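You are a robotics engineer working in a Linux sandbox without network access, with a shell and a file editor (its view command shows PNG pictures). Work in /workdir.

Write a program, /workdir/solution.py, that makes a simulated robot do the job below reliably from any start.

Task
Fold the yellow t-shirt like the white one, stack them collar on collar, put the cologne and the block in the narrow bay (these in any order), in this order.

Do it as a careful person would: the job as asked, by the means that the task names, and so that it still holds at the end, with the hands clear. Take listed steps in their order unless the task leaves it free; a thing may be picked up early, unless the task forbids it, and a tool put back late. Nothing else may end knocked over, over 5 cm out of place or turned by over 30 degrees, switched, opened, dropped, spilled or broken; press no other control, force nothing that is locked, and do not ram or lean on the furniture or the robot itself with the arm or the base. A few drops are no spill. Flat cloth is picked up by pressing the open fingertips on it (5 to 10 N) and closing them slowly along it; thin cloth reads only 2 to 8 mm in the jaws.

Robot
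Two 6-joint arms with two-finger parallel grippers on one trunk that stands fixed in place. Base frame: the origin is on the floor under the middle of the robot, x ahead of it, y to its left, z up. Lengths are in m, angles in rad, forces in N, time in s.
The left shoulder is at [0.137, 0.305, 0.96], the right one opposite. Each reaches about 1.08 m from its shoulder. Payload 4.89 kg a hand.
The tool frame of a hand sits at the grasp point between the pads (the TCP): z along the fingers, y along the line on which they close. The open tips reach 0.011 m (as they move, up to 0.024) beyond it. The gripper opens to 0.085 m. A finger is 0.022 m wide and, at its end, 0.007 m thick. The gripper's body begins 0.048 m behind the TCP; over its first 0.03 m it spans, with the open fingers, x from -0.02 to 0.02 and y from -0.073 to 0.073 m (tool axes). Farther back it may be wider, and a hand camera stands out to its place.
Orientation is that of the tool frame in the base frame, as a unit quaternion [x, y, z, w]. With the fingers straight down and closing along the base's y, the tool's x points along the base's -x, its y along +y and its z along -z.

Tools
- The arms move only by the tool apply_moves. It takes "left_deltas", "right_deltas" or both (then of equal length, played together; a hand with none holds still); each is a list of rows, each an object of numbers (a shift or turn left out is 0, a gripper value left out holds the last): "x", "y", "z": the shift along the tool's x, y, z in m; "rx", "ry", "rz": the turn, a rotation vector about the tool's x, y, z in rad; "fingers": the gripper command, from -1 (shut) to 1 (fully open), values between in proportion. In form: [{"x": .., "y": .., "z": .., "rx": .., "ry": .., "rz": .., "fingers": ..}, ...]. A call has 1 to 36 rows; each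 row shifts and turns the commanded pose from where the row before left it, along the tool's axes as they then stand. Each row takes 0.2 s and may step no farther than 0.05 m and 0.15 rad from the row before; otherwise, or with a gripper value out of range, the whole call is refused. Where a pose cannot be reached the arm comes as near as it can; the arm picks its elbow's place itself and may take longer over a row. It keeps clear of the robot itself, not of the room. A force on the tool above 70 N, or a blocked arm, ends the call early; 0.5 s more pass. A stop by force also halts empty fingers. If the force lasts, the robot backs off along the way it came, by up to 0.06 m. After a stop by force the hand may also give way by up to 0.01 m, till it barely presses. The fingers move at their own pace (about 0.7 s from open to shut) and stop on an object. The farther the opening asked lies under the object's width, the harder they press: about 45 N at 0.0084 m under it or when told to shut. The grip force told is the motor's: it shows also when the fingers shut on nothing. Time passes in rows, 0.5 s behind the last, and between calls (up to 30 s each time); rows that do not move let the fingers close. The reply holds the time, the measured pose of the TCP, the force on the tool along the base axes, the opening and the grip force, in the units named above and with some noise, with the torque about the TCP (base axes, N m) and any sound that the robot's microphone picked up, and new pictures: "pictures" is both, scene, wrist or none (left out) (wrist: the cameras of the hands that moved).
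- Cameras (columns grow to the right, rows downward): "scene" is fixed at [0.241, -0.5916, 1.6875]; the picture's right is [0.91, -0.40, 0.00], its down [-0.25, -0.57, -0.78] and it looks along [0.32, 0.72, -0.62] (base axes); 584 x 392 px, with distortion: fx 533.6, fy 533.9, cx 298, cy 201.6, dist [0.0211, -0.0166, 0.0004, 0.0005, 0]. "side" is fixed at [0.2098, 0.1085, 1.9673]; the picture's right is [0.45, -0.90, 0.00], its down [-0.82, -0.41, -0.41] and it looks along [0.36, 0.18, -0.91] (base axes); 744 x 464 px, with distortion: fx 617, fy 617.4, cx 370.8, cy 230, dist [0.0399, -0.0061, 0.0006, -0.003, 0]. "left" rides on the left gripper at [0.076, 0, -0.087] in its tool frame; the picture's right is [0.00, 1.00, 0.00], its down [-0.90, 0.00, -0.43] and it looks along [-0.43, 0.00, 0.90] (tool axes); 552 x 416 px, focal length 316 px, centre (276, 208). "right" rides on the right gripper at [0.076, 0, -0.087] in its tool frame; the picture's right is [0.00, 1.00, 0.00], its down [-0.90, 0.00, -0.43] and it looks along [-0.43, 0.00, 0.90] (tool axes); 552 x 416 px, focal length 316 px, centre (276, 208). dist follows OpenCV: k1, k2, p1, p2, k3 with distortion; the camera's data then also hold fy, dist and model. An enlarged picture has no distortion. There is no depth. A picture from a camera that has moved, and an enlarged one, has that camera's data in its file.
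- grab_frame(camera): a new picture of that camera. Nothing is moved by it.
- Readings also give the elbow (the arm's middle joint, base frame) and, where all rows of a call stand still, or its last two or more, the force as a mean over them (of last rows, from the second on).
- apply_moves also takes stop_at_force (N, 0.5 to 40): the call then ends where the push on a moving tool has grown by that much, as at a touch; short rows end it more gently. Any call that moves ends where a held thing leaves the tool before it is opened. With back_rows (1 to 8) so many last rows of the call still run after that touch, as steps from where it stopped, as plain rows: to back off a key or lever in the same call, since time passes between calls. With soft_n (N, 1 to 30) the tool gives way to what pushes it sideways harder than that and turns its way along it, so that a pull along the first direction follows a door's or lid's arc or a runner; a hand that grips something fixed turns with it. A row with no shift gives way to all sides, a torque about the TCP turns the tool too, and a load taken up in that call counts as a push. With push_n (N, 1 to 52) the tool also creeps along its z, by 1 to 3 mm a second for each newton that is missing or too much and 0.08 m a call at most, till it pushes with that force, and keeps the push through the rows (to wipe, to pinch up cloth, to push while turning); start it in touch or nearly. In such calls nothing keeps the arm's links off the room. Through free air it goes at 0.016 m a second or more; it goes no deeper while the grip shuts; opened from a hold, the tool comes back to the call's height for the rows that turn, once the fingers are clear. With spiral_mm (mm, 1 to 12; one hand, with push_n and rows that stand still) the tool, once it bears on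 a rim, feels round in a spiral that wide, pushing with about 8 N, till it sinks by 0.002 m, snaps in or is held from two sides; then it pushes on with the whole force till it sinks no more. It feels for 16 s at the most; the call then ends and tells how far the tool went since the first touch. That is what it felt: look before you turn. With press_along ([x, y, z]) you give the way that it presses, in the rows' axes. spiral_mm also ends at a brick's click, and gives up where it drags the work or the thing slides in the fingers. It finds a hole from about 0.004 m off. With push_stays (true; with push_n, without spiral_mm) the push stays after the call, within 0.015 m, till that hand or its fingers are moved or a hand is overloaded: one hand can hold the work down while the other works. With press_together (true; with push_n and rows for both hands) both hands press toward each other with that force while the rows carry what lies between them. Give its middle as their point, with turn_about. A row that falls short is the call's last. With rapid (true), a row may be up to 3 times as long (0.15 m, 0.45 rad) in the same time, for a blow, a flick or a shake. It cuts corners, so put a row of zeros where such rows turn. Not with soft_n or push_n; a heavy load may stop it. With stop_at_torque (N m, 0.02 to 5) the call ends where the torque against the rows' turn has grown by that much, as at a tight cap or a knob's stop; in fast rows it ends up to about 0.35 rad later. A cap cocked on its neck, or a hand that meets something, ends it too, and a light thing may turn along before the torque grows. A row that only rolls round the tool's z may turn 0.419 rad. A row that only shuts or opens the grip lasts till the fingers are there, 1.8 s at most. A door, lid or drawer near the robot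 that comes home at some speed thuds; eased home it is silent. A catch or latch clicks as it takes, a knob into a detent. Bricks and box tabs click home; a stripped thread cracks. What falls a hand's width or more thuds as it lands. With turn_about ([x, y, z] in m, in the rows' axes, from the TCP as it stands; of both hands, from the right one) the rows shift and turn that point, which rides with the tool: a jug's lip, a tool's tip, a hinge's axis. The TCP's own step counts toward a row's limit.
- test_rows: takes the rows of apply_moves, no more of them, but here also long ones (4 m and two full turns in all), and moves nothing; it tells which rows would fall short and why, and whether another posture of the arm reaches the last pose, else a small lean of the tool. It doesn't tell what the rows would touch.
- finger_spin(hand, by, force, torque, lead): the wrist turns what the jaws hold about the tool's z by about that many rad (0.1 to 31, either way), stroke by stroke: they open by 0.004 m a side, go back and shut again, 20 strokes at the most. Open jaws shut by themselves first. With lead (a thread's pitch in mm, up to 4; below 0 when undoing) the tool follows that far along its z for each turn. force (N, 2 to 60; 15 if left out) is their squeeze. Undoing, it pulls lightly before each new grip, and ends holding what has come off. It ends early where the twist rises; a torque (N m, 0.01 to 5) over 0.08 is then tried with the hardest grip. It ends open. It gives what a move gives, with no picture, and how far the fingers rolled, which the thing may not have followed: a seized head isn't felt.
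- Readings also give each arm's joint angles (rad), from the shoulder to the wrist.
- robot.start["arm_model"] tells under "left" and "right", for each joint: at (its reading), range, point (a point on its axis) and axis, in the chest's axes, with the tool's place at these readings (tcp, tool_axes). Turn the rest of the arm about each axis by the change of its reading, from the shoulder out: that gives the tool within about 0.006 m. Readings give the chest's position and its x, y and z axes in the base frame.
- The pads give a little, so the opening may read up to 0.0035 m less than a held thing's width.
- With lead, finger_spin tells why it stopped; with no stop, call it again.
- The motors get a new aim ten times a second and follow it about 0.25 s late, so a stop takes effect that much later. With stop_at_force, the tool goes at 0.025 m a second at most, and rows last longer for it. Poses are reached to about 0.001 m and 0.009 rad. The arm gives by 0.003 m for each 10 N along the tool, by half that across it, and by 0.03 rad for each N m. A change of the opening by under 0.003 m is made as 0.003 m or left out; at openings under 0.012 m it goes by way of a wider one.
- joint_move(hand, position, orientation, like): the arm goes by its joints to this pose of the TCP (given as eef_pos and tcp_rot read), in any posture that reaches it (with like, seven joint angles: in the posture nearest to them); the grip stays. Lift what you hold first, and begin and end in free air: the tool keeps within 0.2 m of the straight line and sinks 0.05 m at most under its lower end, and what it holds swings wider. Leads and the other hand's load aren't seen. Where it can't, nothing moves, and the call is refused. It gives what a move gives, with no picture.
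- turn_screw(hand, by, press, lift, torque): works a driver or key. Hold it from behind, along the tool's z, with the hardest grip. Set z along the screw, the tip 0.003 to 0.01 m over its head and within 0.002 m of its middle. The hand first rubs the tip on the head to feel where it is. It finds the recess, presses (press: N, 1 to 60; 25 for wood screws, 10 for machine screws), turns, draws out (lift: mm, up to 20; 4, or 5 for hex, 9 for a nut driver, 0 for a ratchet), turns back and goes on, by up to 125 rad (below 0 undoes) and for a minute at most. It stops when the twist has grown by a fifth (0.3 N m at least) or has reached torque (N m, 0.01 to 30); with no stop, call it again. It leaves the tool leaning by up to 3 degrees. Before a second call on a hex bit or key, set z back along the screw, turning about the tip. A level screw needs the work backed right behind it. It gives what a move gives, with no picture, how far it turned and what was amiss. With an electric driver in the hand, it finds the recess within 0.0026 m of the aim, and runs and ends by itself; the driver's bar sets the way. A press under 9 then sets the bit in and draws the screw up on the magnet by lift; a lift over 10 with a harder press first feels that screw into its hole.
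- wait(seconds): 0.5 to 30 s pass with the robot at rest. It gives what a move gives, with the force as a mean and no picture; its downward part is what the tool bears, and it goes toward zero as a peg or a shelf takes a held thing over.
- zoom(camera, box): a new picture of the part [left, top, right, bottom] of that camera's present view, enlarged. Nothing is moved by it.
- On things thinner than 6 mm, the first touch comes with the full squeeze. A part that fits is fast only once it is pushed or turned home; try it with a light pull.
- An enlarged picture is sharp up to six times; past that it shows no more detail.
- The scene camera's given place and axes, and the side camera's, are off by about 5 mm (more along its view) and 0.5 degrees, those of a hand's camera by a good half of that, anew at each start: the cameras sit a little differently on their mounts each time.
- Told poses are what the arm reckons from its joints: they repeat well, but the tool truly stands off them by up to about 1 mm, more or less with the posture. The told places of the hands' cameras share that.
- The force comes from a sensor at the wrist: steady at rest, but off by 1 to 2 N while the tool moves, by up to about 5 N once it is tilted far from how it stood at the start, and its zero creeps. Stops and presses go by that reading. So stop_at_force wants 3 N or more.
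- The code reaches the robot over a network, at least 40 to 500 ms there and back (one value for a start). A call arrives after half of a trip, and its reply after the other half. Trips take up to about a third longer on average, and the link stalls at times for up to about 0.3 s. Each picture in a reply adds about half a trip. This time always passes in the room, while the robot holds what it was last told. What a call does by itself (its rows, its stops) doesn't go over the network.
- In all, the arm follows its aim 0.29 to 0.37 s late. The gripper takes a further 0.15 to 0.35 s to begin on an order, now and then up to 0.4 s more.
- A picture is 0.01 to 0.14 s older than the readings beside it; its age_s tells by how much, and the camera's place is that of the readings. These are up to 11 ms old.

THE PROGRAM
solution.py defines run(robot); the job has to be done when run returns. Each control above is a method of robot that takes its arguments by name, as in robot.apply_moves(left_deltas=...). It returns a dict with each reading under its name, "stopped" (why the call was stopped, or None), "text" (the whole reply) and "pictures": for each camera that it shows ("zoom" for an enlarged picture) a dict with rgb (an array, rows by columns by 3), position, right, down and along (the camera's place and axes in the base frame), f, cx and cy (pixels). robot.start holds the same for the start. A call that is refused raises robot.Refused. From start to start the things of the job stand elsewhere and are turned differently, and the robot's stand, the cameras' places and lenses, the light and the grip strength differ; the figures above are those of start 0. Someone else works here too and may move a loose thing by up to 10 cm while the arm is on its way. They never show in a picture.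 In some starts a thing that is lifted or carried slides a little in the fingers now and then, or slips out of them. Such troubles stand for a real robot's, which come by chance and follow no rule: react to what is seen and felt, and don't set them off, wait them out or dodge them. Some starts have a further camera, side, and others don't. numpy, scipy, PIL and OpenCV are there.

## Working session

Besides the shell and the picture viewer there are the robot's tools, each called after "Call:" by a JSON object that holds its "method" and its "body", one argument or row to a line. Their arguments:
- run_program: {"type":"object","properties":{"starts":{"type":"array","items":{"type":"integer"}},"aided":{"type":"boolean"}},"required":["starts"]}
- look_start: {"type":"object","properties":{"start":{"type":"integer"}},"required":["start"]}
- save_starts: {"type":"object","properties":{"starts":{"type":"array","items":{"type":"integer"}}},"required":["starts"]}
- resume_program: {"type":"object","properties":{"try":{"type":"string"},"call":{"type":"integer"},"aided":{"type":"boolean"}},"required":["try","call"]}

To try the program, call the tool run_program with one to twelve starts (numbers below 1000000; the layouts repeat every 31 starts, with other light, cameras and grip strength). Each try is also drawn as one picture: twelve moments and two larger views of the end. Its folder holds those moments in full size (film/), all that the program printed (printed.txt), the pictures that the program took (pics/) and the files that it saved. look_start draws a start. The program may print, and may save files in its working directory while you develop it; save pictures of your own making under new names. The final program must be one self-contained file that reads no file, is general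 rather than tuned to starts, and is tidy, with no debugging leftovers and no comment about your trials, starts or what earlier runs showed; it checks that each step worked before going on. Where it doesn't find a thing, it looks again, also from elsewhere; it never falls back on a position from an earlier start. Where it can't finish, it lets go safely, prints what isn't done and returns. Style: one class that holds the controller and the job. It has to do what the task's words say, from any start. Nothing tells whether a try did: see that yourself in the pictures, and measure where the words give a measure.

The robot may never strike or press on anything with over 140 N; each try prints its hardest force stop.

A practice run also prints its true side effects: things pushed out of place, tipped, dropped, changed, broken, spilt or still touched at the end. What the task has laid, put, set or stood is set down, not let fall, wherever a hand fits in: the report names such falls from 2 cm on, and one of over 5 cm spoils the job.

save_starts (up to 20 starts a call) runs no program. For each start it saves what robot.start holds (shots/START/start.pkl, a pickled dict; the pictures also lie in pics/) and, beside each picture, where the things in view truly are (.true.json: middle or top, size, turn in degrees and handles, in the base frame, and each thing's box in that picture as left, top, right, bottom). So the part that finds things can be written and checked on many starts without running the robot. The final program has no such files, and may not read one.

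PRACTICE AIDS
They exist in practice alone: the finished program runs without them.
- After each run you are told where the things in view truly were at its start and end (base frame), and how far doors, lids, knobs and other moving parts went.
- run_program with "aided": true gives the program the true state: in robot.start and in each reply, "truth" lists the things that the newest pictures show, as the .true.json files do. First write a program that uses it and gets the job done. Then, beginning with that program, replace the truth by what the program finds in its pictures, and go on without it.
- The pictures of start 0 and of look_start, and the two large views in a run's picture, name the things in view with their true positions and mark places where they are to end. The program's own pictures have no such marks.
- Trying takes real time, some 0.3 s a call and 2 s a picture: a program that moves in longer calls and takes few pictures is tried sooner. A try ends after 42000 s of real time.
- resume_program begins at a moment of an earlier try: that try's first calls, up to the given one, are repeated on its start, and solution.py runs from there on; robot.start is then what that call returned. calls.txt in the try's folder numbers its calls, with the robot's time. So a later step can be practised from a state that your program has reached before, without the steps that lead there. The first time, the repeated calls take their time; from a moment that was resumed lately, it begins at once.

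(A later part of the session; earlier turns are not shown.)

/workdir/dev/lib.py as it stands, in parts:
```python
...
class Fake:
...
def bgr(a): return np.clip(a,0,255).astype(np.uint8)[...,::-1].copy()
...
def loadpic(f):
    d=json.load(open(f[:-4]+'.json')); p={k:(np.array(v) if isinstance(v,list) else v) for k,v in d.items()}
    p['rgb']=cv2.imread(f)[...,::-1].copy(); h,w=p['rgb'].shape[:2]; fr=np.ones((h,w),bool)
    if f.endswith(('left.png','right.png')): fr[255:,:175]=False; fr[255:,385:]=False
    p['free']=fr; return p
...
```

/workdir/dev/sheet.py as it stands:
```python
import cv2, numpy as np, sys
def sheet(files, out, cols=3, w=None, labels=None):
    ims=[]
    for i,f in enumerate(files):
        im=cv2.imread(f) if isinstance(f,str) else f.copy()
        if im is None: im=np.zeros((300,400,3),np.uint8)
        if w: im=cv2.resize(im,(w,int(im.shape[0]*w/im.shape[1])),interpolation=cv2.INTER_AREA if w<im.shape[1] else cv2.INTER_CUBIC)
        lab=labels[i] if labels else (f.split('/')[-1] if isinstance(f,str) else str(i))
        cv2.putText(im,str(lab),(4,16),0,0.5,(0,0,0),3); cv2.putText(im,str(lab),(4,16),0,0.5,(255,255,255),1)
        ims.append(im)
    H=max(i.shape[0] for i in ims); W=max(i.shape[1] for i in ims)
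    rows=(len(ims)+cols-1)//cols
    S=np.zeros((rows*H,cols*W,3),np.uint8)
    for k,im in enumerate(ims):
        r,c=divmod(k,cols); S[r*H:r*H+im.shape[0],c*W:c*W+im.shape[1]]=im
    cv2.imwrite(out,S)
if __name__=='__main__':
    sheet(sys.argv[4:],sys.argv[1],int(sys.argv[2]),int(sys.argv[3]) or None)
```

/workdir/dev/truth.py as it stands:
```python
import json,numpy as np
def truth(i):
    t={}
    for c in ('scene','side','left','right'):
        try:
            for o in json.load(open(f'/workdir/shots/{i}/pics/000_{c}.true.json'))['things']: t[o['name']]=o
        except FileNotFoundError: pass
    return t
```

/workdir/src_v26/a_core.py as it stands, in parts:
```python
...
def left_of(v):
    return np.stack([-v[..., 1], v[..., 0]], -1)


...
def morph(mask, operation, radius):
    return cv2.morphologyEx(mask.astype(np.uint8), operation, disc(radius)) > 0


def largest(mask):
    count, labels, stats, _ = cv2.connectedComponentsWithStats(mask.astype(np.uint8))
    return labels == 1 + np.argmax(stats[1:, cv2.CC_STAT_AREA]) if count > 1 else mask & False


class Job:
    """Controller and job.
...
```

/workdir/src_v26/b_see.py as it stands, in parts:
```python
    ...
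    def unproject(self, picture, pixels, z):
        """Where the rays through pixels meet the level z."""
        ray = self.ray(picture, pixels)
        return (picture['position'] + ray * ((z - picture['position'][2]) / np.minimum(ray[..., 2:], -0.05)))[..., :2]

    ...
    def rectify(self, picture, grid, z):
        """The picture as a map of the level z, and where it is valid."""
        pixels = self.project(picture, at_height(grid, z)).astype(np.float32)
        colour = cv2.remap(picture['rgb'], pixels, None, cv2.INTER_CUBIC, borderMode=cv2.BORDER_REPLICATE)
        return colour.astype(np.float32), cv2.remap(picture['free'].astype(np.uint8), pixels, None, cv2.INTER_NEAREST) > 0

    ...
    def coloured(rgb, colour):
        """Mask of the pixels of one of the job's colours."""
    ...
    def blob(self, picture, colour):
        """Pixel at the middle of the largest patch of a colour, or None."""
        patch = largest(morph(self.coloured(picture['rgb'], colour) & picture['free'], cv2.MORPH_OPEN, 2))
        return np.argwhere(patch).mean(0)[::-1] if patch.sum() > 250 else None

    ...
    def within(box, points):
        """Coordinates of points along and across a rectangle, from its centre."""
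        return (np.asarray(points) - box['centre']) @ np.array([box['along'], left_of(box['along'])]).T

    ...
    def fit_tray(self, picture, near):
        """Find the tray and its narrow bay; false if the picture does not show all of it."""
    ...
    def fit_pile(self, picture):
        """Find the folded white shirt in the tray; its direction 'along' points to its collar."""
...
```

View /workdir/view/a.png

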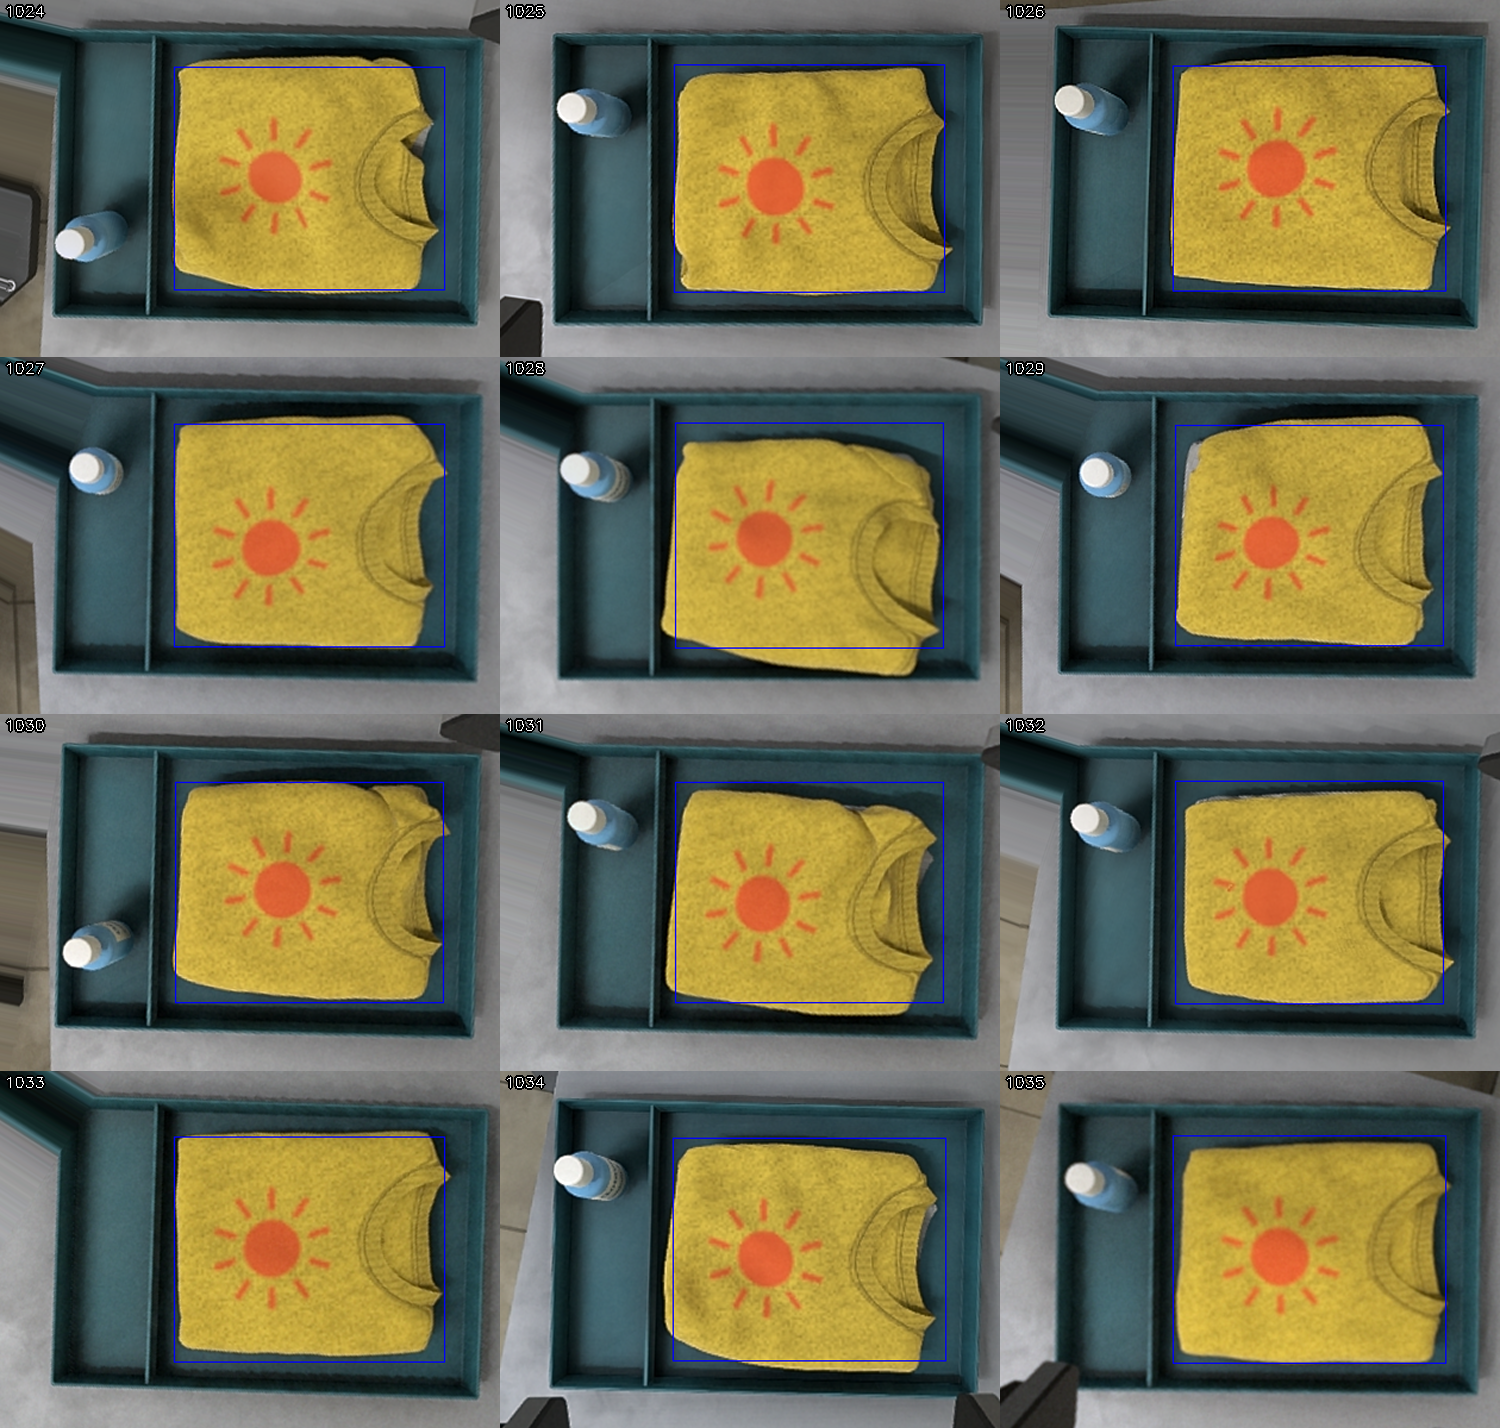

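```bash
cd /workdir && md5sum solution.py final_v3.py && wc -l solution.py && ls runs | tail -15 && ls runs/032_start1028 && cat runs/032_start1028/printed.txt && ls runs/032_start1028/pics | tail -40 && cat dev/t_fin.py
```

```text
3db864c14f045bc48c8978e8efa17ba7  solution.py
3db864c14f045bc48c8978e8efa17ba7  final_v3.py
2159 solution.py
029_start1023
030_start165
031_start75
032_start1024
032_start1025
032_start1026
032_start1027
032_start1028
032_start1029
032_start1030
032_start1031
032_start1032
032_start1033
032_start1034
032_start1035
calls.txt
film
film.png
pics
printed.txt
solution.py
  18.5 s: the table is 0.741 m high
  28.9 s: moving the block aside
  65.9 s: moving the cologne aside
 104.9 s: hanging the shirt by its corners
 127.8 s: the shirt hangs 0.37 m wide
 146.2 s: the shirt is flat; its worst fault (sides) is 13.9 times the allowance
 146.2 s: hanging the shirt by its shoulders
 175.8 s: the shirt hangs 0.27 m wide
 193.8 s: the shirt is flat; its worst fault (collar) is 0.9 times the allowance
 193.8 s: hanging the shirt by its middle
 217.9 s: the shirt hangs 0.29 m wide
 232.6 s: the shirt is halved; its worst fault (top) is 1.0 times the allowance
 240.2 s: sliding the tray
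 260.7 s: the shirt is halved; its worst fault (top) is 1.0 times the allowance
 263.9 s: folding the sides under and laying the shirt on the white one
 341.0 s: the shirt is folded; its worst fault (chest) is 2.0 times the allowance
 341.0 s: drawing the shirt out by one corner
 375.7 s: sliding the tray
 398.3 s: pulling the shirt within reach of both hands
 420.4 s: hanging the shirt by its corners
 441.1 s: the shirt hangs 0.31 m wide
 459.6 s: hanging the shirt by its corners
 485.1 s: the shirt hangs 0.30 m wide
 508.3 s: hanging the shirt by its corners
 529.9 s: the shirt hangs 0.46 m wide
 553.8 s: pulling the shirt within reach of both hands
 576.3 s: drawing the shirt out by one corner
 609.7 s: hanging the shirt by its corners
 640.1 s: the shirt hangs 0.46 m wide
 661.4 s: hanging the shirt by its shoulders
 681.5 s: the shirt hangs 0.31 m wide
 700.6 s: the shirt is flat; its worst fault (chest) is 6.7 times the allowance
 700.6 s: hanging the shirt by its hem
 725.5 s: the shirt hangs 0.27 m wide
 743.6 s: the shirt is flat; its worst fault (chest) is 0.9 times the allowance
 743.6 s: hanging the shirt by its middle
 768.6 s: the shirt hangs 0.29 m wide
 786.6 s: the shirt is halved; its worst fault (collar) is 0.9 times the allowance
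 794.0 s: sliding the tray
 815.4 s: the shirt is halved; its worst fault (collar) is 0.9 times the allowance
 819.6 s: folding the sides under and laying the shirt on the white one
 899.2 s: the shirt is folded; its worst fault (collar) is 0.7 times the allowance
 900.9 s: sliding the tray
 924.0 s: putting the cologne into the bay
 957.9 s: putting the block into the bay
 989.4 s: the job is done
344_left.json
344_left.png
352_left.json
352_left.png
354_left.json
354_left.png
355_zoom.json
355_zoom.png
357_left.json
357_left.png
385_left.json
385_left.png
386_zoom.json
386_zoom.png
388_left.json
388_left.png
390_left.json
390_left.png
398_left.json
398_left.png
400_left.json
400_left.png
402_left.json
402_left.png
405_left.json
405_left.png
414_left.json
414_left.png
416_left.json
416_left.png
418_left.json
418_left.png
420_left.json
420_left.png
430_left.json
430_left.png
432_left.json
432_left.png
434_left.json
434_left.png
from lib import *
import re
# usage: t_fin.py RUN px cols : final stacks of an unaided run from the program's own pictures
ims=[];labs=[]
for R in sorted(glob.glob('/workdir/runs/%s_start*'%sys.argv[1])):
    s=int(re.search(r'start(\d+)',R).group(1)); j=Job(Fake(s%31)); j.z=0.74
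    fs=[f for f in sorted(glob.glob(R+'/pics/*.png'),key=lambda f:int(f.split('/')[-1].split('_')[0])) if f.endswith(('left.png','right.png')) and '/000_' not in f]
    def load(f):
        p=loadpic(f); rgb=p['rgb'].astype(np.float32); g=np.ptp(rgb,axis=-1)<0.2*rgb.max(-1); g&=p['free']&(rgb.max(-1)>60)
        p['rgb']=rgb*(128/np.median(rgb[g],0)).astype(np.float32); return p
    def tray(p):
        b=j.blob(p,'teal')
        return b is not None and p['position'][2]>1.05 and j.fit_tray(p,j.unproject(p,b,0.76))
    for f in fs:
        p=load(f)
        if tray(p) and j.fit_pile(p): break
        j.tray=j.pile=None
    best=[]
    for f in fs[::-1][:9]:
        p=load(f); keep=(j.tray,j.pile,j.bay)
        if tray(p): best.append((length(p['position'][:2]-j.pile['centre']),f,p,j.tray,j.pile,j.bay))
        j.tray,j.pile,j.bay=keep
    if not best: print(s,'no picture'); continue
    _,f,p,j.tray,j.pile,j.bay=min(best[:3],key=lambda b:b[0])
    W_,H_=0.42,0.3
    U,V=np.meshgrid((np.arange(420)+.5)*.001-0.26,-((np.arange(300)+.5)*.001-H_/2)); g=j.pile['centre']+U[...,None]*j.pile['along']+V[...,None]*left_of(j.pile['along'])
    rgb,ok=j.rectify(p,g,0.78); m=largest(morph(j.coloured(rgb,'yellow'),cv2.MORPH_OPEN,3)); L,W=j.pile['size']/2
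    print(s,f.split('/')[-1],'eye',j.within(j.pile,p['position'][:2]),'edges mm',np.round(1000*np.array([U[m].min()+L,U[m].max()-L,V[m].min()+W,V[m].max()-W])),'size diff',np.round(1000*np.array([np.ptp(U[m])-2*L,np.ptp(V[m])-2*W])),j.pile['size'])
    im=bgr(rgb*190/np.median(rgb[m][:,0])); cv2.rectangle(im,(int((.26-L)*1000),int((.15-W)*1000)),(int((.26+L)*1000),int((.15+W)*1000)),(255,0,0),1)
    k=int(sys.argv[2])/420; ims.append(cv2.resize(im,None,fx=k,fy=k,interpolation=cv2.INTER_CUBIC)); labs.append(s)
sheet(ims,'/workdir/view/a.png',int(sys.argv[3]),labels=labs)
```

```bash
cd /workdir && ls runs/032_start1028/pics | grep png | tr '\n' ' '; echo; sed -n 1,60p dev/lib.py; grep -n "grab_frame\|zoom" runs/032_start1028/calls.txt | tail -40
```

```text
000_left.png 000_right.png 000_scene.png 000_side.png 004_left.png 006_left.png 007_scene.png 012_left.png 015_left.png 017_left.png 018_zoom.png 021_left.png 033_left.png 036_left.png 050_left.png 053_left.png 054_zoom.png 070_left.png 071_zoom.png 073_left.png 074_zoom.png 089_left.png 090_zoom.png 092_left.png 093_zoom.png 107_left.png 108_zoom.png 110_left.png 112_left.png 122_left.png 124_left.png 125_zoom.png 127_left.png 157_left.png 158_zoom.png 161_left.png 170_left.png 171_zoom.png 173_left.png 182_left.png 184_left.png 185_zoom.png 193_left.png 194_zoom.png 207_left.png 208_zoom.png 210_left.png 211_zoom.png 223_left.png 224_zoom.png 227_left.png 228_zoom.png 230_left.png 231_zoom.png 244_left.png 245_zoom.png 247_left.png 248_zoom.png 250_left.png 251_zoom.png 259_left.png 260_zoom.png 262_left.png 263_zoom.png 272_left.png 273_zoom.png 275_left.png 276_zoom.png 289_left.png 290_zoom.png 292_left.png 293_zoom.png 305_left.png 306_zoom.png 308_left.png 309_zoom.png 321_left.png 322_zoom.png 324_left.png 325_zoom.png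 338_left.png 339_zoom.png 342_left.png 344_left.png 352_left.png 354_left.png 355_zoom.png 357_left.png 385_left.png 386_zoom.png 388_left.png 390_left.png 398_left.png 400_left.png 402_left.png 405_left.png 414_left.png 416_left.png 418_left.png 420_left.png 430_left.png 432_left.png 434_left.png 
import glob,pickle,sys,time,json
sys.path.insert(0,'/workdir/dev')
from sheet import sheet
from truth import truth
exec(''.join(open(f).read() for f in sorted(glob.glob('/workdir/src/[a-y]*_*.py'))))
np.set_printoptions(precision=3,suppress=True,linewidth=220)
class Fake:
    def __init__(s,i): s.start=pickle.load(open(f'/workdir/shots/{i}/start.pkl','rb'))
def bgr(a): return np.clip(a,0,255).astype(np.uint8)[...,::-1].copy()
def poly(j,im,grid,pts,col,closed=True,t=1): cv2.polylines(im,[np.round(j.cell_of(grid,pts)).astype(np.int32)],closed,col,t)
def boxpts(b): return b['centre']+np.array([[1,1],[1,-1],[-1,-1],[-1,1]])*b['size']/2@np.array([b['along'],left_of(b['along'])])
def tablepts(t): return t['corner']+np.array([[0,0],[1,0],[1,1],[0,1]])*t['size']@t['axes']
def loadpic(f):
    d=json.load(open(f[:-4]+'.json')); p={k:(np.array(v) if isinstance(v,list) else v) for k,v in d.items()}
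    p['rgb']=cv2.imread(f)[...,::-1].copy(); h,w=p['rgb'].shape[:2]; fr=np.ones((h,w),bool)
    if f.endswith(('left.png','right.png')): fr[255:,:175]=False; fr[255:,385:]=False
    p['free']=fr; return p
def loadsee(f):
    d=pickle.load(open(f,'rb')); n=d['rgb'].shape[0]; grid=Job.grid(d['centre'],n*MAP_STEP+1e-6,MAP_STEP); mask=np.unpackbits(d['mask'])[:n*n].reshape(n,n)>0
    o=max(cv2.findContours(mask.astype(np.uint8),cv2.RETR_EXTERNAL,cv2.CHAIN_APPROX_NONE)[0],key=len)
    v=dict(grid=grid,rgb=d['rgb'].astype(np.float32),mask=mask,outline=Job.place_of(grid,o[:,0]),area=mask.sum()*1e-6)
    import re; j=Job(Fake(int(re.search(r'start(\d+)',f).group(1))%31))
    for k in('table','tray','pile','things','z','bay'): setattr(j,k,d.get(k))
    for t in j.things.values(): t.setdefault('lying',False)
    v=j.describe(grid,v['rgb'],mask); j.shirt_at=grid[mask].mean(0); j.shirt_outline=v['outline'][::8]
    return j,v,d
def cropsee(j,v,im,size=0.6,out=None):
    c=j.cell_of(v['grid'],(v['outline'].min(0)+v['outline'].max(0))/2); n=int(size*1000); r=cv2.getRectSubPix(im,(n,n),(float(c[0]),float(c[1])))
    return cv2.resize(r,(out,out),interpolation=cv2.INTER_AREA) if out else r
222:222 576.7 s zoom
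230:230 607.1 s grab_frame
231:231 607.4 s zoom
233:233 609.8 s grab_frame
234:234 610.1 s zoom
246:246 658.9 s grab_frame
247:247 659.3 s zoom
249:249 661.5 s grab_frame
250:250 661.7 s zoom
261:261 698.1 s grab_frame
262:262 698.4 s zoom
264:264 700.7 s grab_frame
265:265 701.0 s zoom
276:276 741.2 s grab_frame
277:277 741.5 s zoom
279:279 743.7 s grab_frame
280:280 743.9 s zoom
292:292 786.7 s grab_frame
293:293 787.0 s zoom
295:295 791.1 s grab_frame
297:297 794.1 s grab_frame
305:305 812.0 s grab_frame
307:307 815.5 s grab_frame
308:308 815.8 s zoom
310:310 819.7 s grab_frame
336:336 897.1 s grab_frame
337:337 897.3 s zoom
339:339 899.3 s grab_frame
341:341 901.0 s grab_frame
349:349 919.0 s grab_frame
351:351 921.6 s grab_frame
353:353 924.0 s grab_frame
355:355 928.2 s grab_frame
364:364 951.8 s grab_frame
366:366 955.7 s grab_frame
368:368 958.0 s grab_frame
370:370 961.3 s grab_frame
379:379 982.9 s grab_frame
381:381 984.8 s grab_frame
383:383 986.8 s grab_frame
```

View /workdir/runs/032_start1028/film.png

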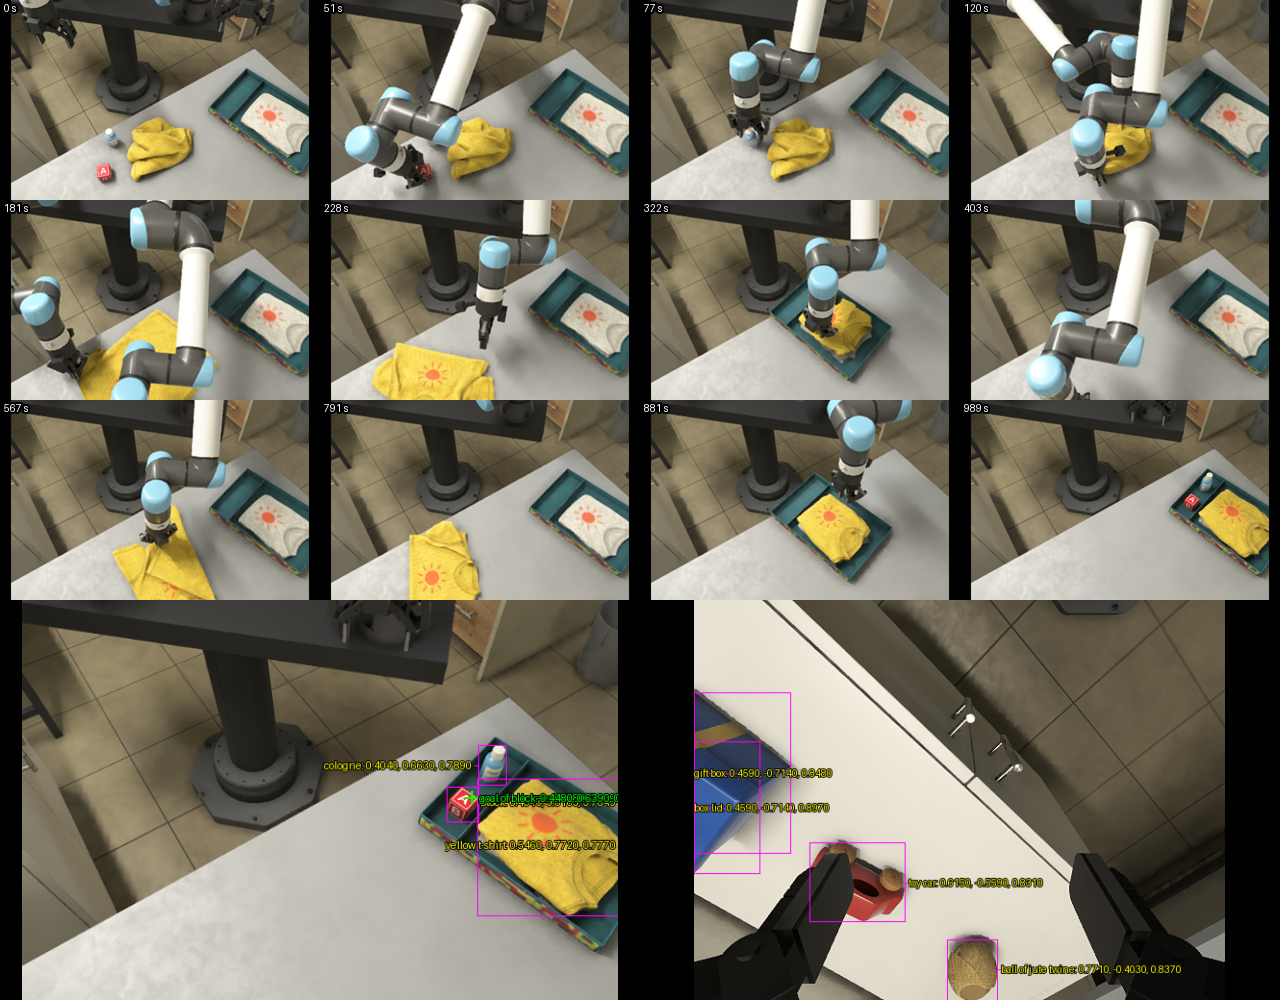

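```bash
cd /workdir/dev && cat > t_1028.py <<'E'
from lib import *
R='/workdir/runs/032_start1028/pics/'
j=Job(Fake(1028%31)); j.z=0.741
def load(f):
    p=loadpic(R+f); rgb=p['rgb'].astype(np.float32); g=np.ptp(rgb,axis=-1)<0.2*rgb.max(-1); g&=p['free']&(rgb.max(-1)>60)
    p['rgb']=rgb*(128/np.median(rgb[g],0)).astype(np.float32); return p
def tray(p):
    b=j.blob(p,'teal')
    return b is not None and j.fit_tray(p,j.unproject(p,b,0.76))
ims=[];labs=[]
def show(f,refit):
    p=load(f)
    if not tray(p): print(f,'no tray'); return
    if refit: print(f,'pile',j.fit_pile(p))
    if j.pile is None: return
    print(f,'pile in tray',j.within(j.tray,j.pile['centre']),'angle',np.degrees(np.arctan2(left_of(j.tray['along'])@j.pile['along'],j.tray['along']@j.pile['along'])),j.pile['size'],'eye',j.within(j.pile,p['position'][:2]),p['position'][2])
    U,V=np.meshgrid((np.arange(420)+.5)*.001-0.26,-((np.arange(300)+.5)*.001-.15)); g=j.pile['centre']+U[...,None]*j.pile['along']+V[...,None]*left_of(j.pile['along'])
    rgb,ok=j.rectify(p,g,0.765 if refit else 0.778); L,W=j.pile['size']/2
    if not refit:
        m=largest(morph(j.coloured(rgb,'yellow'),cv2.MORPH_OPEN,3))
        print('   edges mm',np.round(1000*np.array([U[m].min()+L,U[m].max()-L,V[m].min()+W,V[m].max()-W])))
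    im=bgr(rgb*1.1); cv2.rectangle(im,(int((.26-L)*1000),int((.15-W)*1000)),(int((.26+L)*1000),int((.15+W)*1000)),(255,0,0),1)
    ims.append(cv2.resize(im,None,fx=1.3,fy=1.3,interpolation=cv2.INTER_CUBIC)); labs.append(f)
for f in ['004_left.png','006_left.png','110_left.png','112_left.png','342_left.png','344_left.png','352_left.png']: show(f,True)
for f in ['388_left.png','390_left.png','398_left.png','400_left.png','432_left.png']: show(f,False)
sheet(ims,'/workdir/view/a.png',3,labels=labs)
E
python t_1028.py
```

```text
004_left.png no tray
006_left.png pile True
006_left.png pile in tray [0.034 0.   ] angle 0.39695614640301574 [0.225 0.188] eye [-0.078 -0.001] 1.1984
110_left.png pile True
110_left.png pile in tray [ 0.035 -0.   ] angle 0.6869634650580001 [0.226 0.188] eye [-0.034  0.   ] 1.1903
112_left.png pile True
112_left.png pile in tray [ 0.035 -0.   ] angle 0.7206608921169239 [0.226 0.187] eye [-0.034  0.001] 1.1902
342_left.png pile True
342_left.png pile in tray [ 0.032 -0.013] angle -3.1478207887301446 [0.226 0.187] eye [-0.035  0.012] 1.1888
344_left.png pile True
344_left.png pile in tray [ 0.032 -0.012] angle -3.873216561440032 [0.226 0.187] eye [-0.034  0.01 ] 1.1907
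352_left.png pile True
352_left.png pile in tray [ 0.033 -0.012] angle -3.150163932193714 [0.226 0.187] eye [-0.033  0.011] 1.1912
388_left.png pile in tray [ 0.033 -0.012] angle -3.1501639321937107 [0.226 0.187] eye [-0.033  0.01 ] 1.1901
   edges mm [-8. -1. -9. -0.]
390_left.png pile in tray [ 0.033 -0.012] angle -3.150163932193719 [0.226 0.187] eye [-0.033  0.01 ] 1.1908
   edges mm [-7. -1. -9. -0.]
398_left.png pile in tray [ 0.033 -0.012] angle -3.1501639321937076 [0.226 0.187] eye [-0.037  0.011] 1.1905
   edges mm [-8. -2. -9.  1.]
400_left.png no tray
432_left.png pile in tray [ 0.033 -0.012] angle -3.150163932193704 [0.226 0.187] eye [-0.178  0.05 ] 1.1902
   edges mm [-8.  1. -9.  1.]
```

View /workdir/view/a.png

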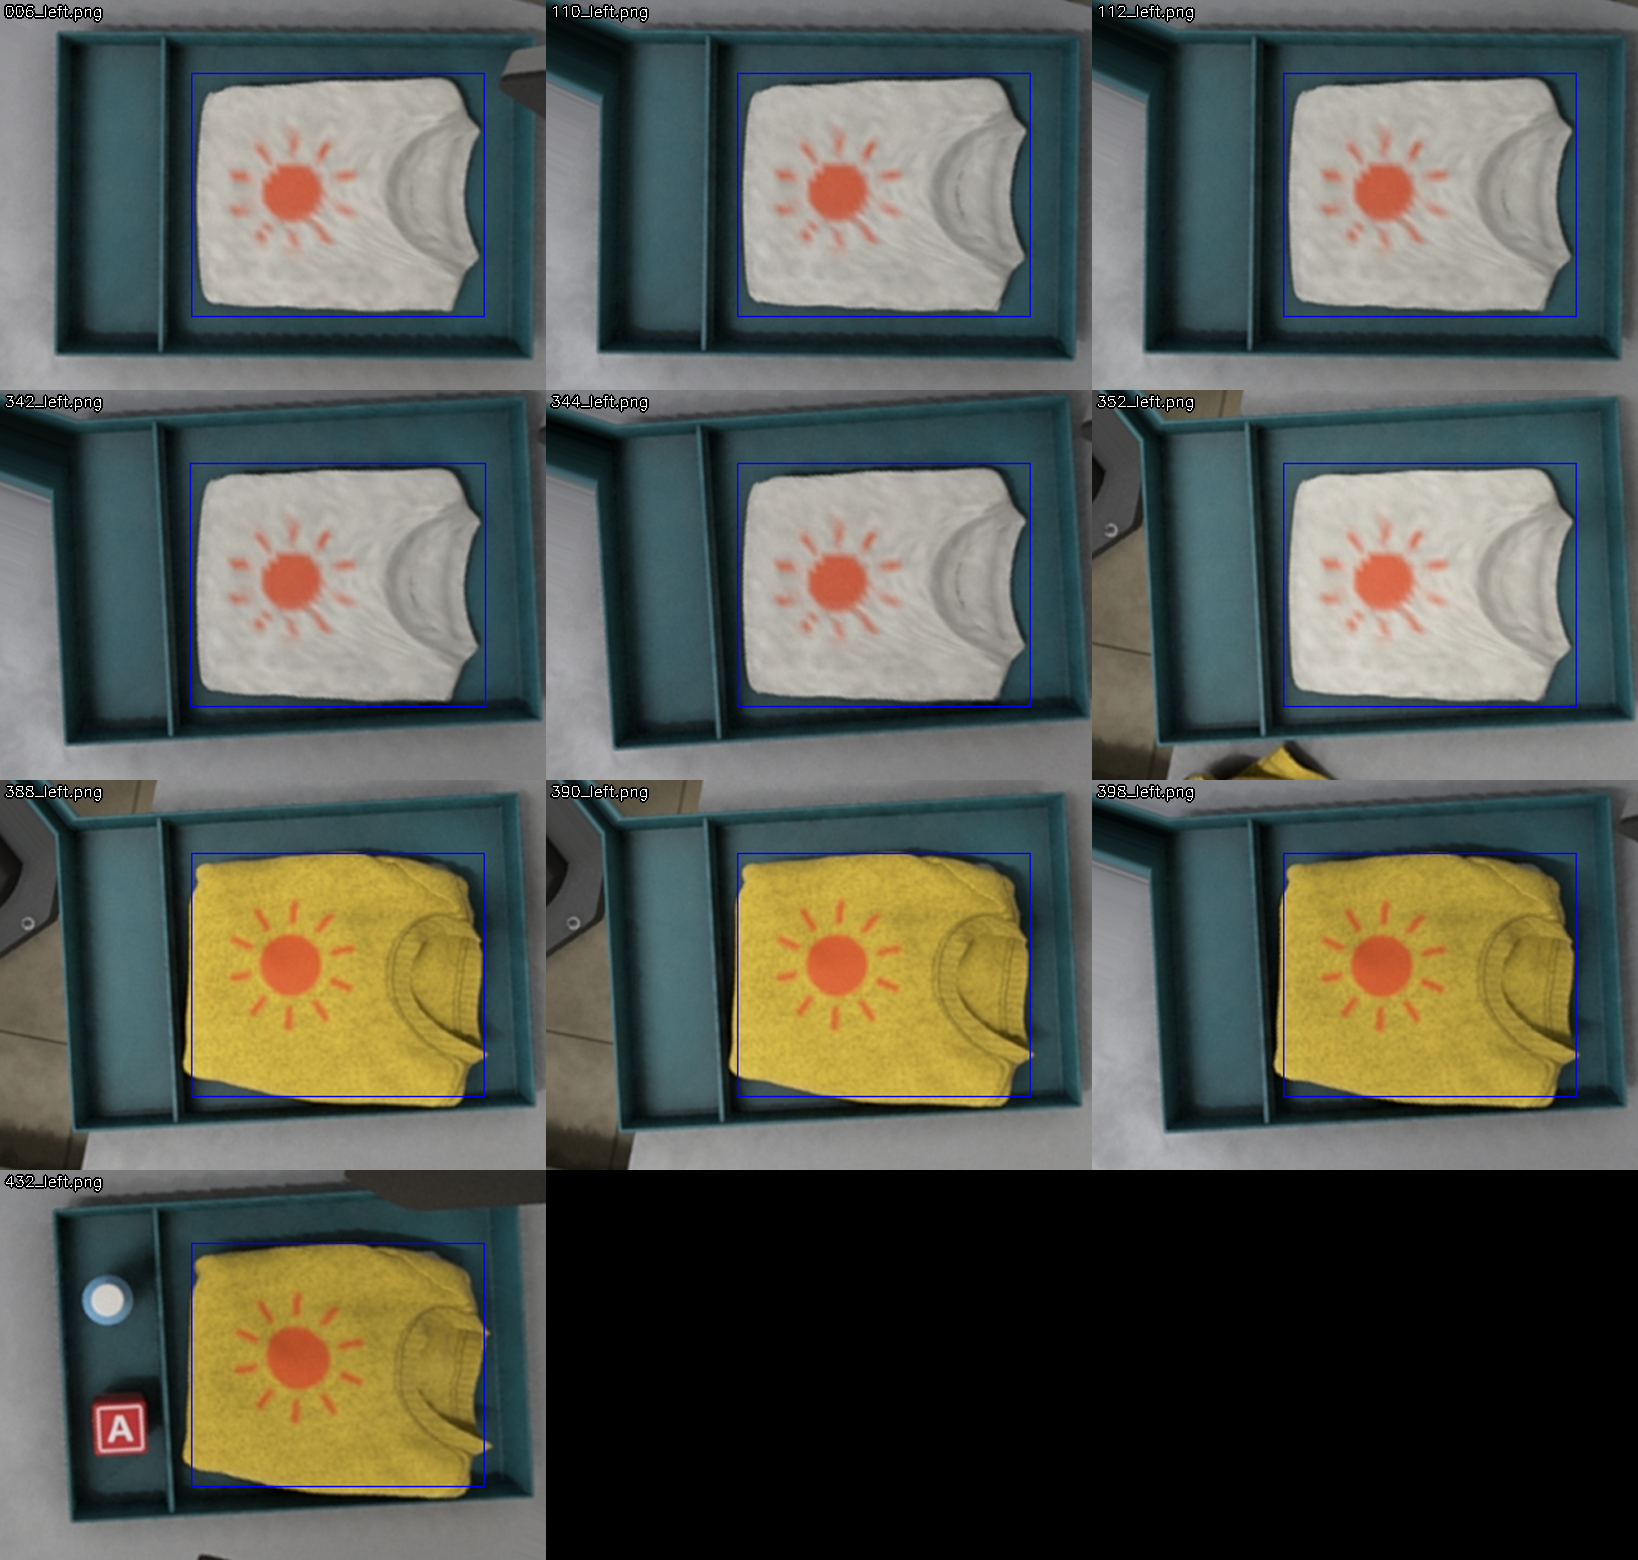

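```bash
cd /workdir && python -m py_compile solution.py && md5sum solution.py runs/032_start10*/solution.py | awk '{print $1}' | sort | uniq -c; grep -n "open(\|truth\|imwrite\|pickle\|np.save\|np.load" solution.py; grep -n "^class \|^def run" solution.py; for d in runs/032_start*; do echo $d $(tail -1 $d/printed.txt); done
```

```text
     13 3db864c14f045bc48c8978e8efa17ba7
66:class Failed(Exception):
70:class Slipped(Exception):
121:class Job:
2158:def run(robot):
runs/032_start1024 465.4 s: the job is done
runs/032_start1025 1544.3 s: the job is done
runs/032_start1026 900.5 s: the job is done
runs/032_start1027 417.3 s: the job is done
runs/032_start1028 989.4 s: the job is done
runs/032_start1029 503.6 s: the job is done
runs/032_start1030 533.8 s: the job is done
runs/032_start1031 506.9 s: the job is done
runs/032_start1032 641.7 s: the job is done
runs/032_start1033 532.1 s: the job is done
runs/032_start1034 686.1 s: the job is done
runs/032_start1035 446.7 s: the job is done
```

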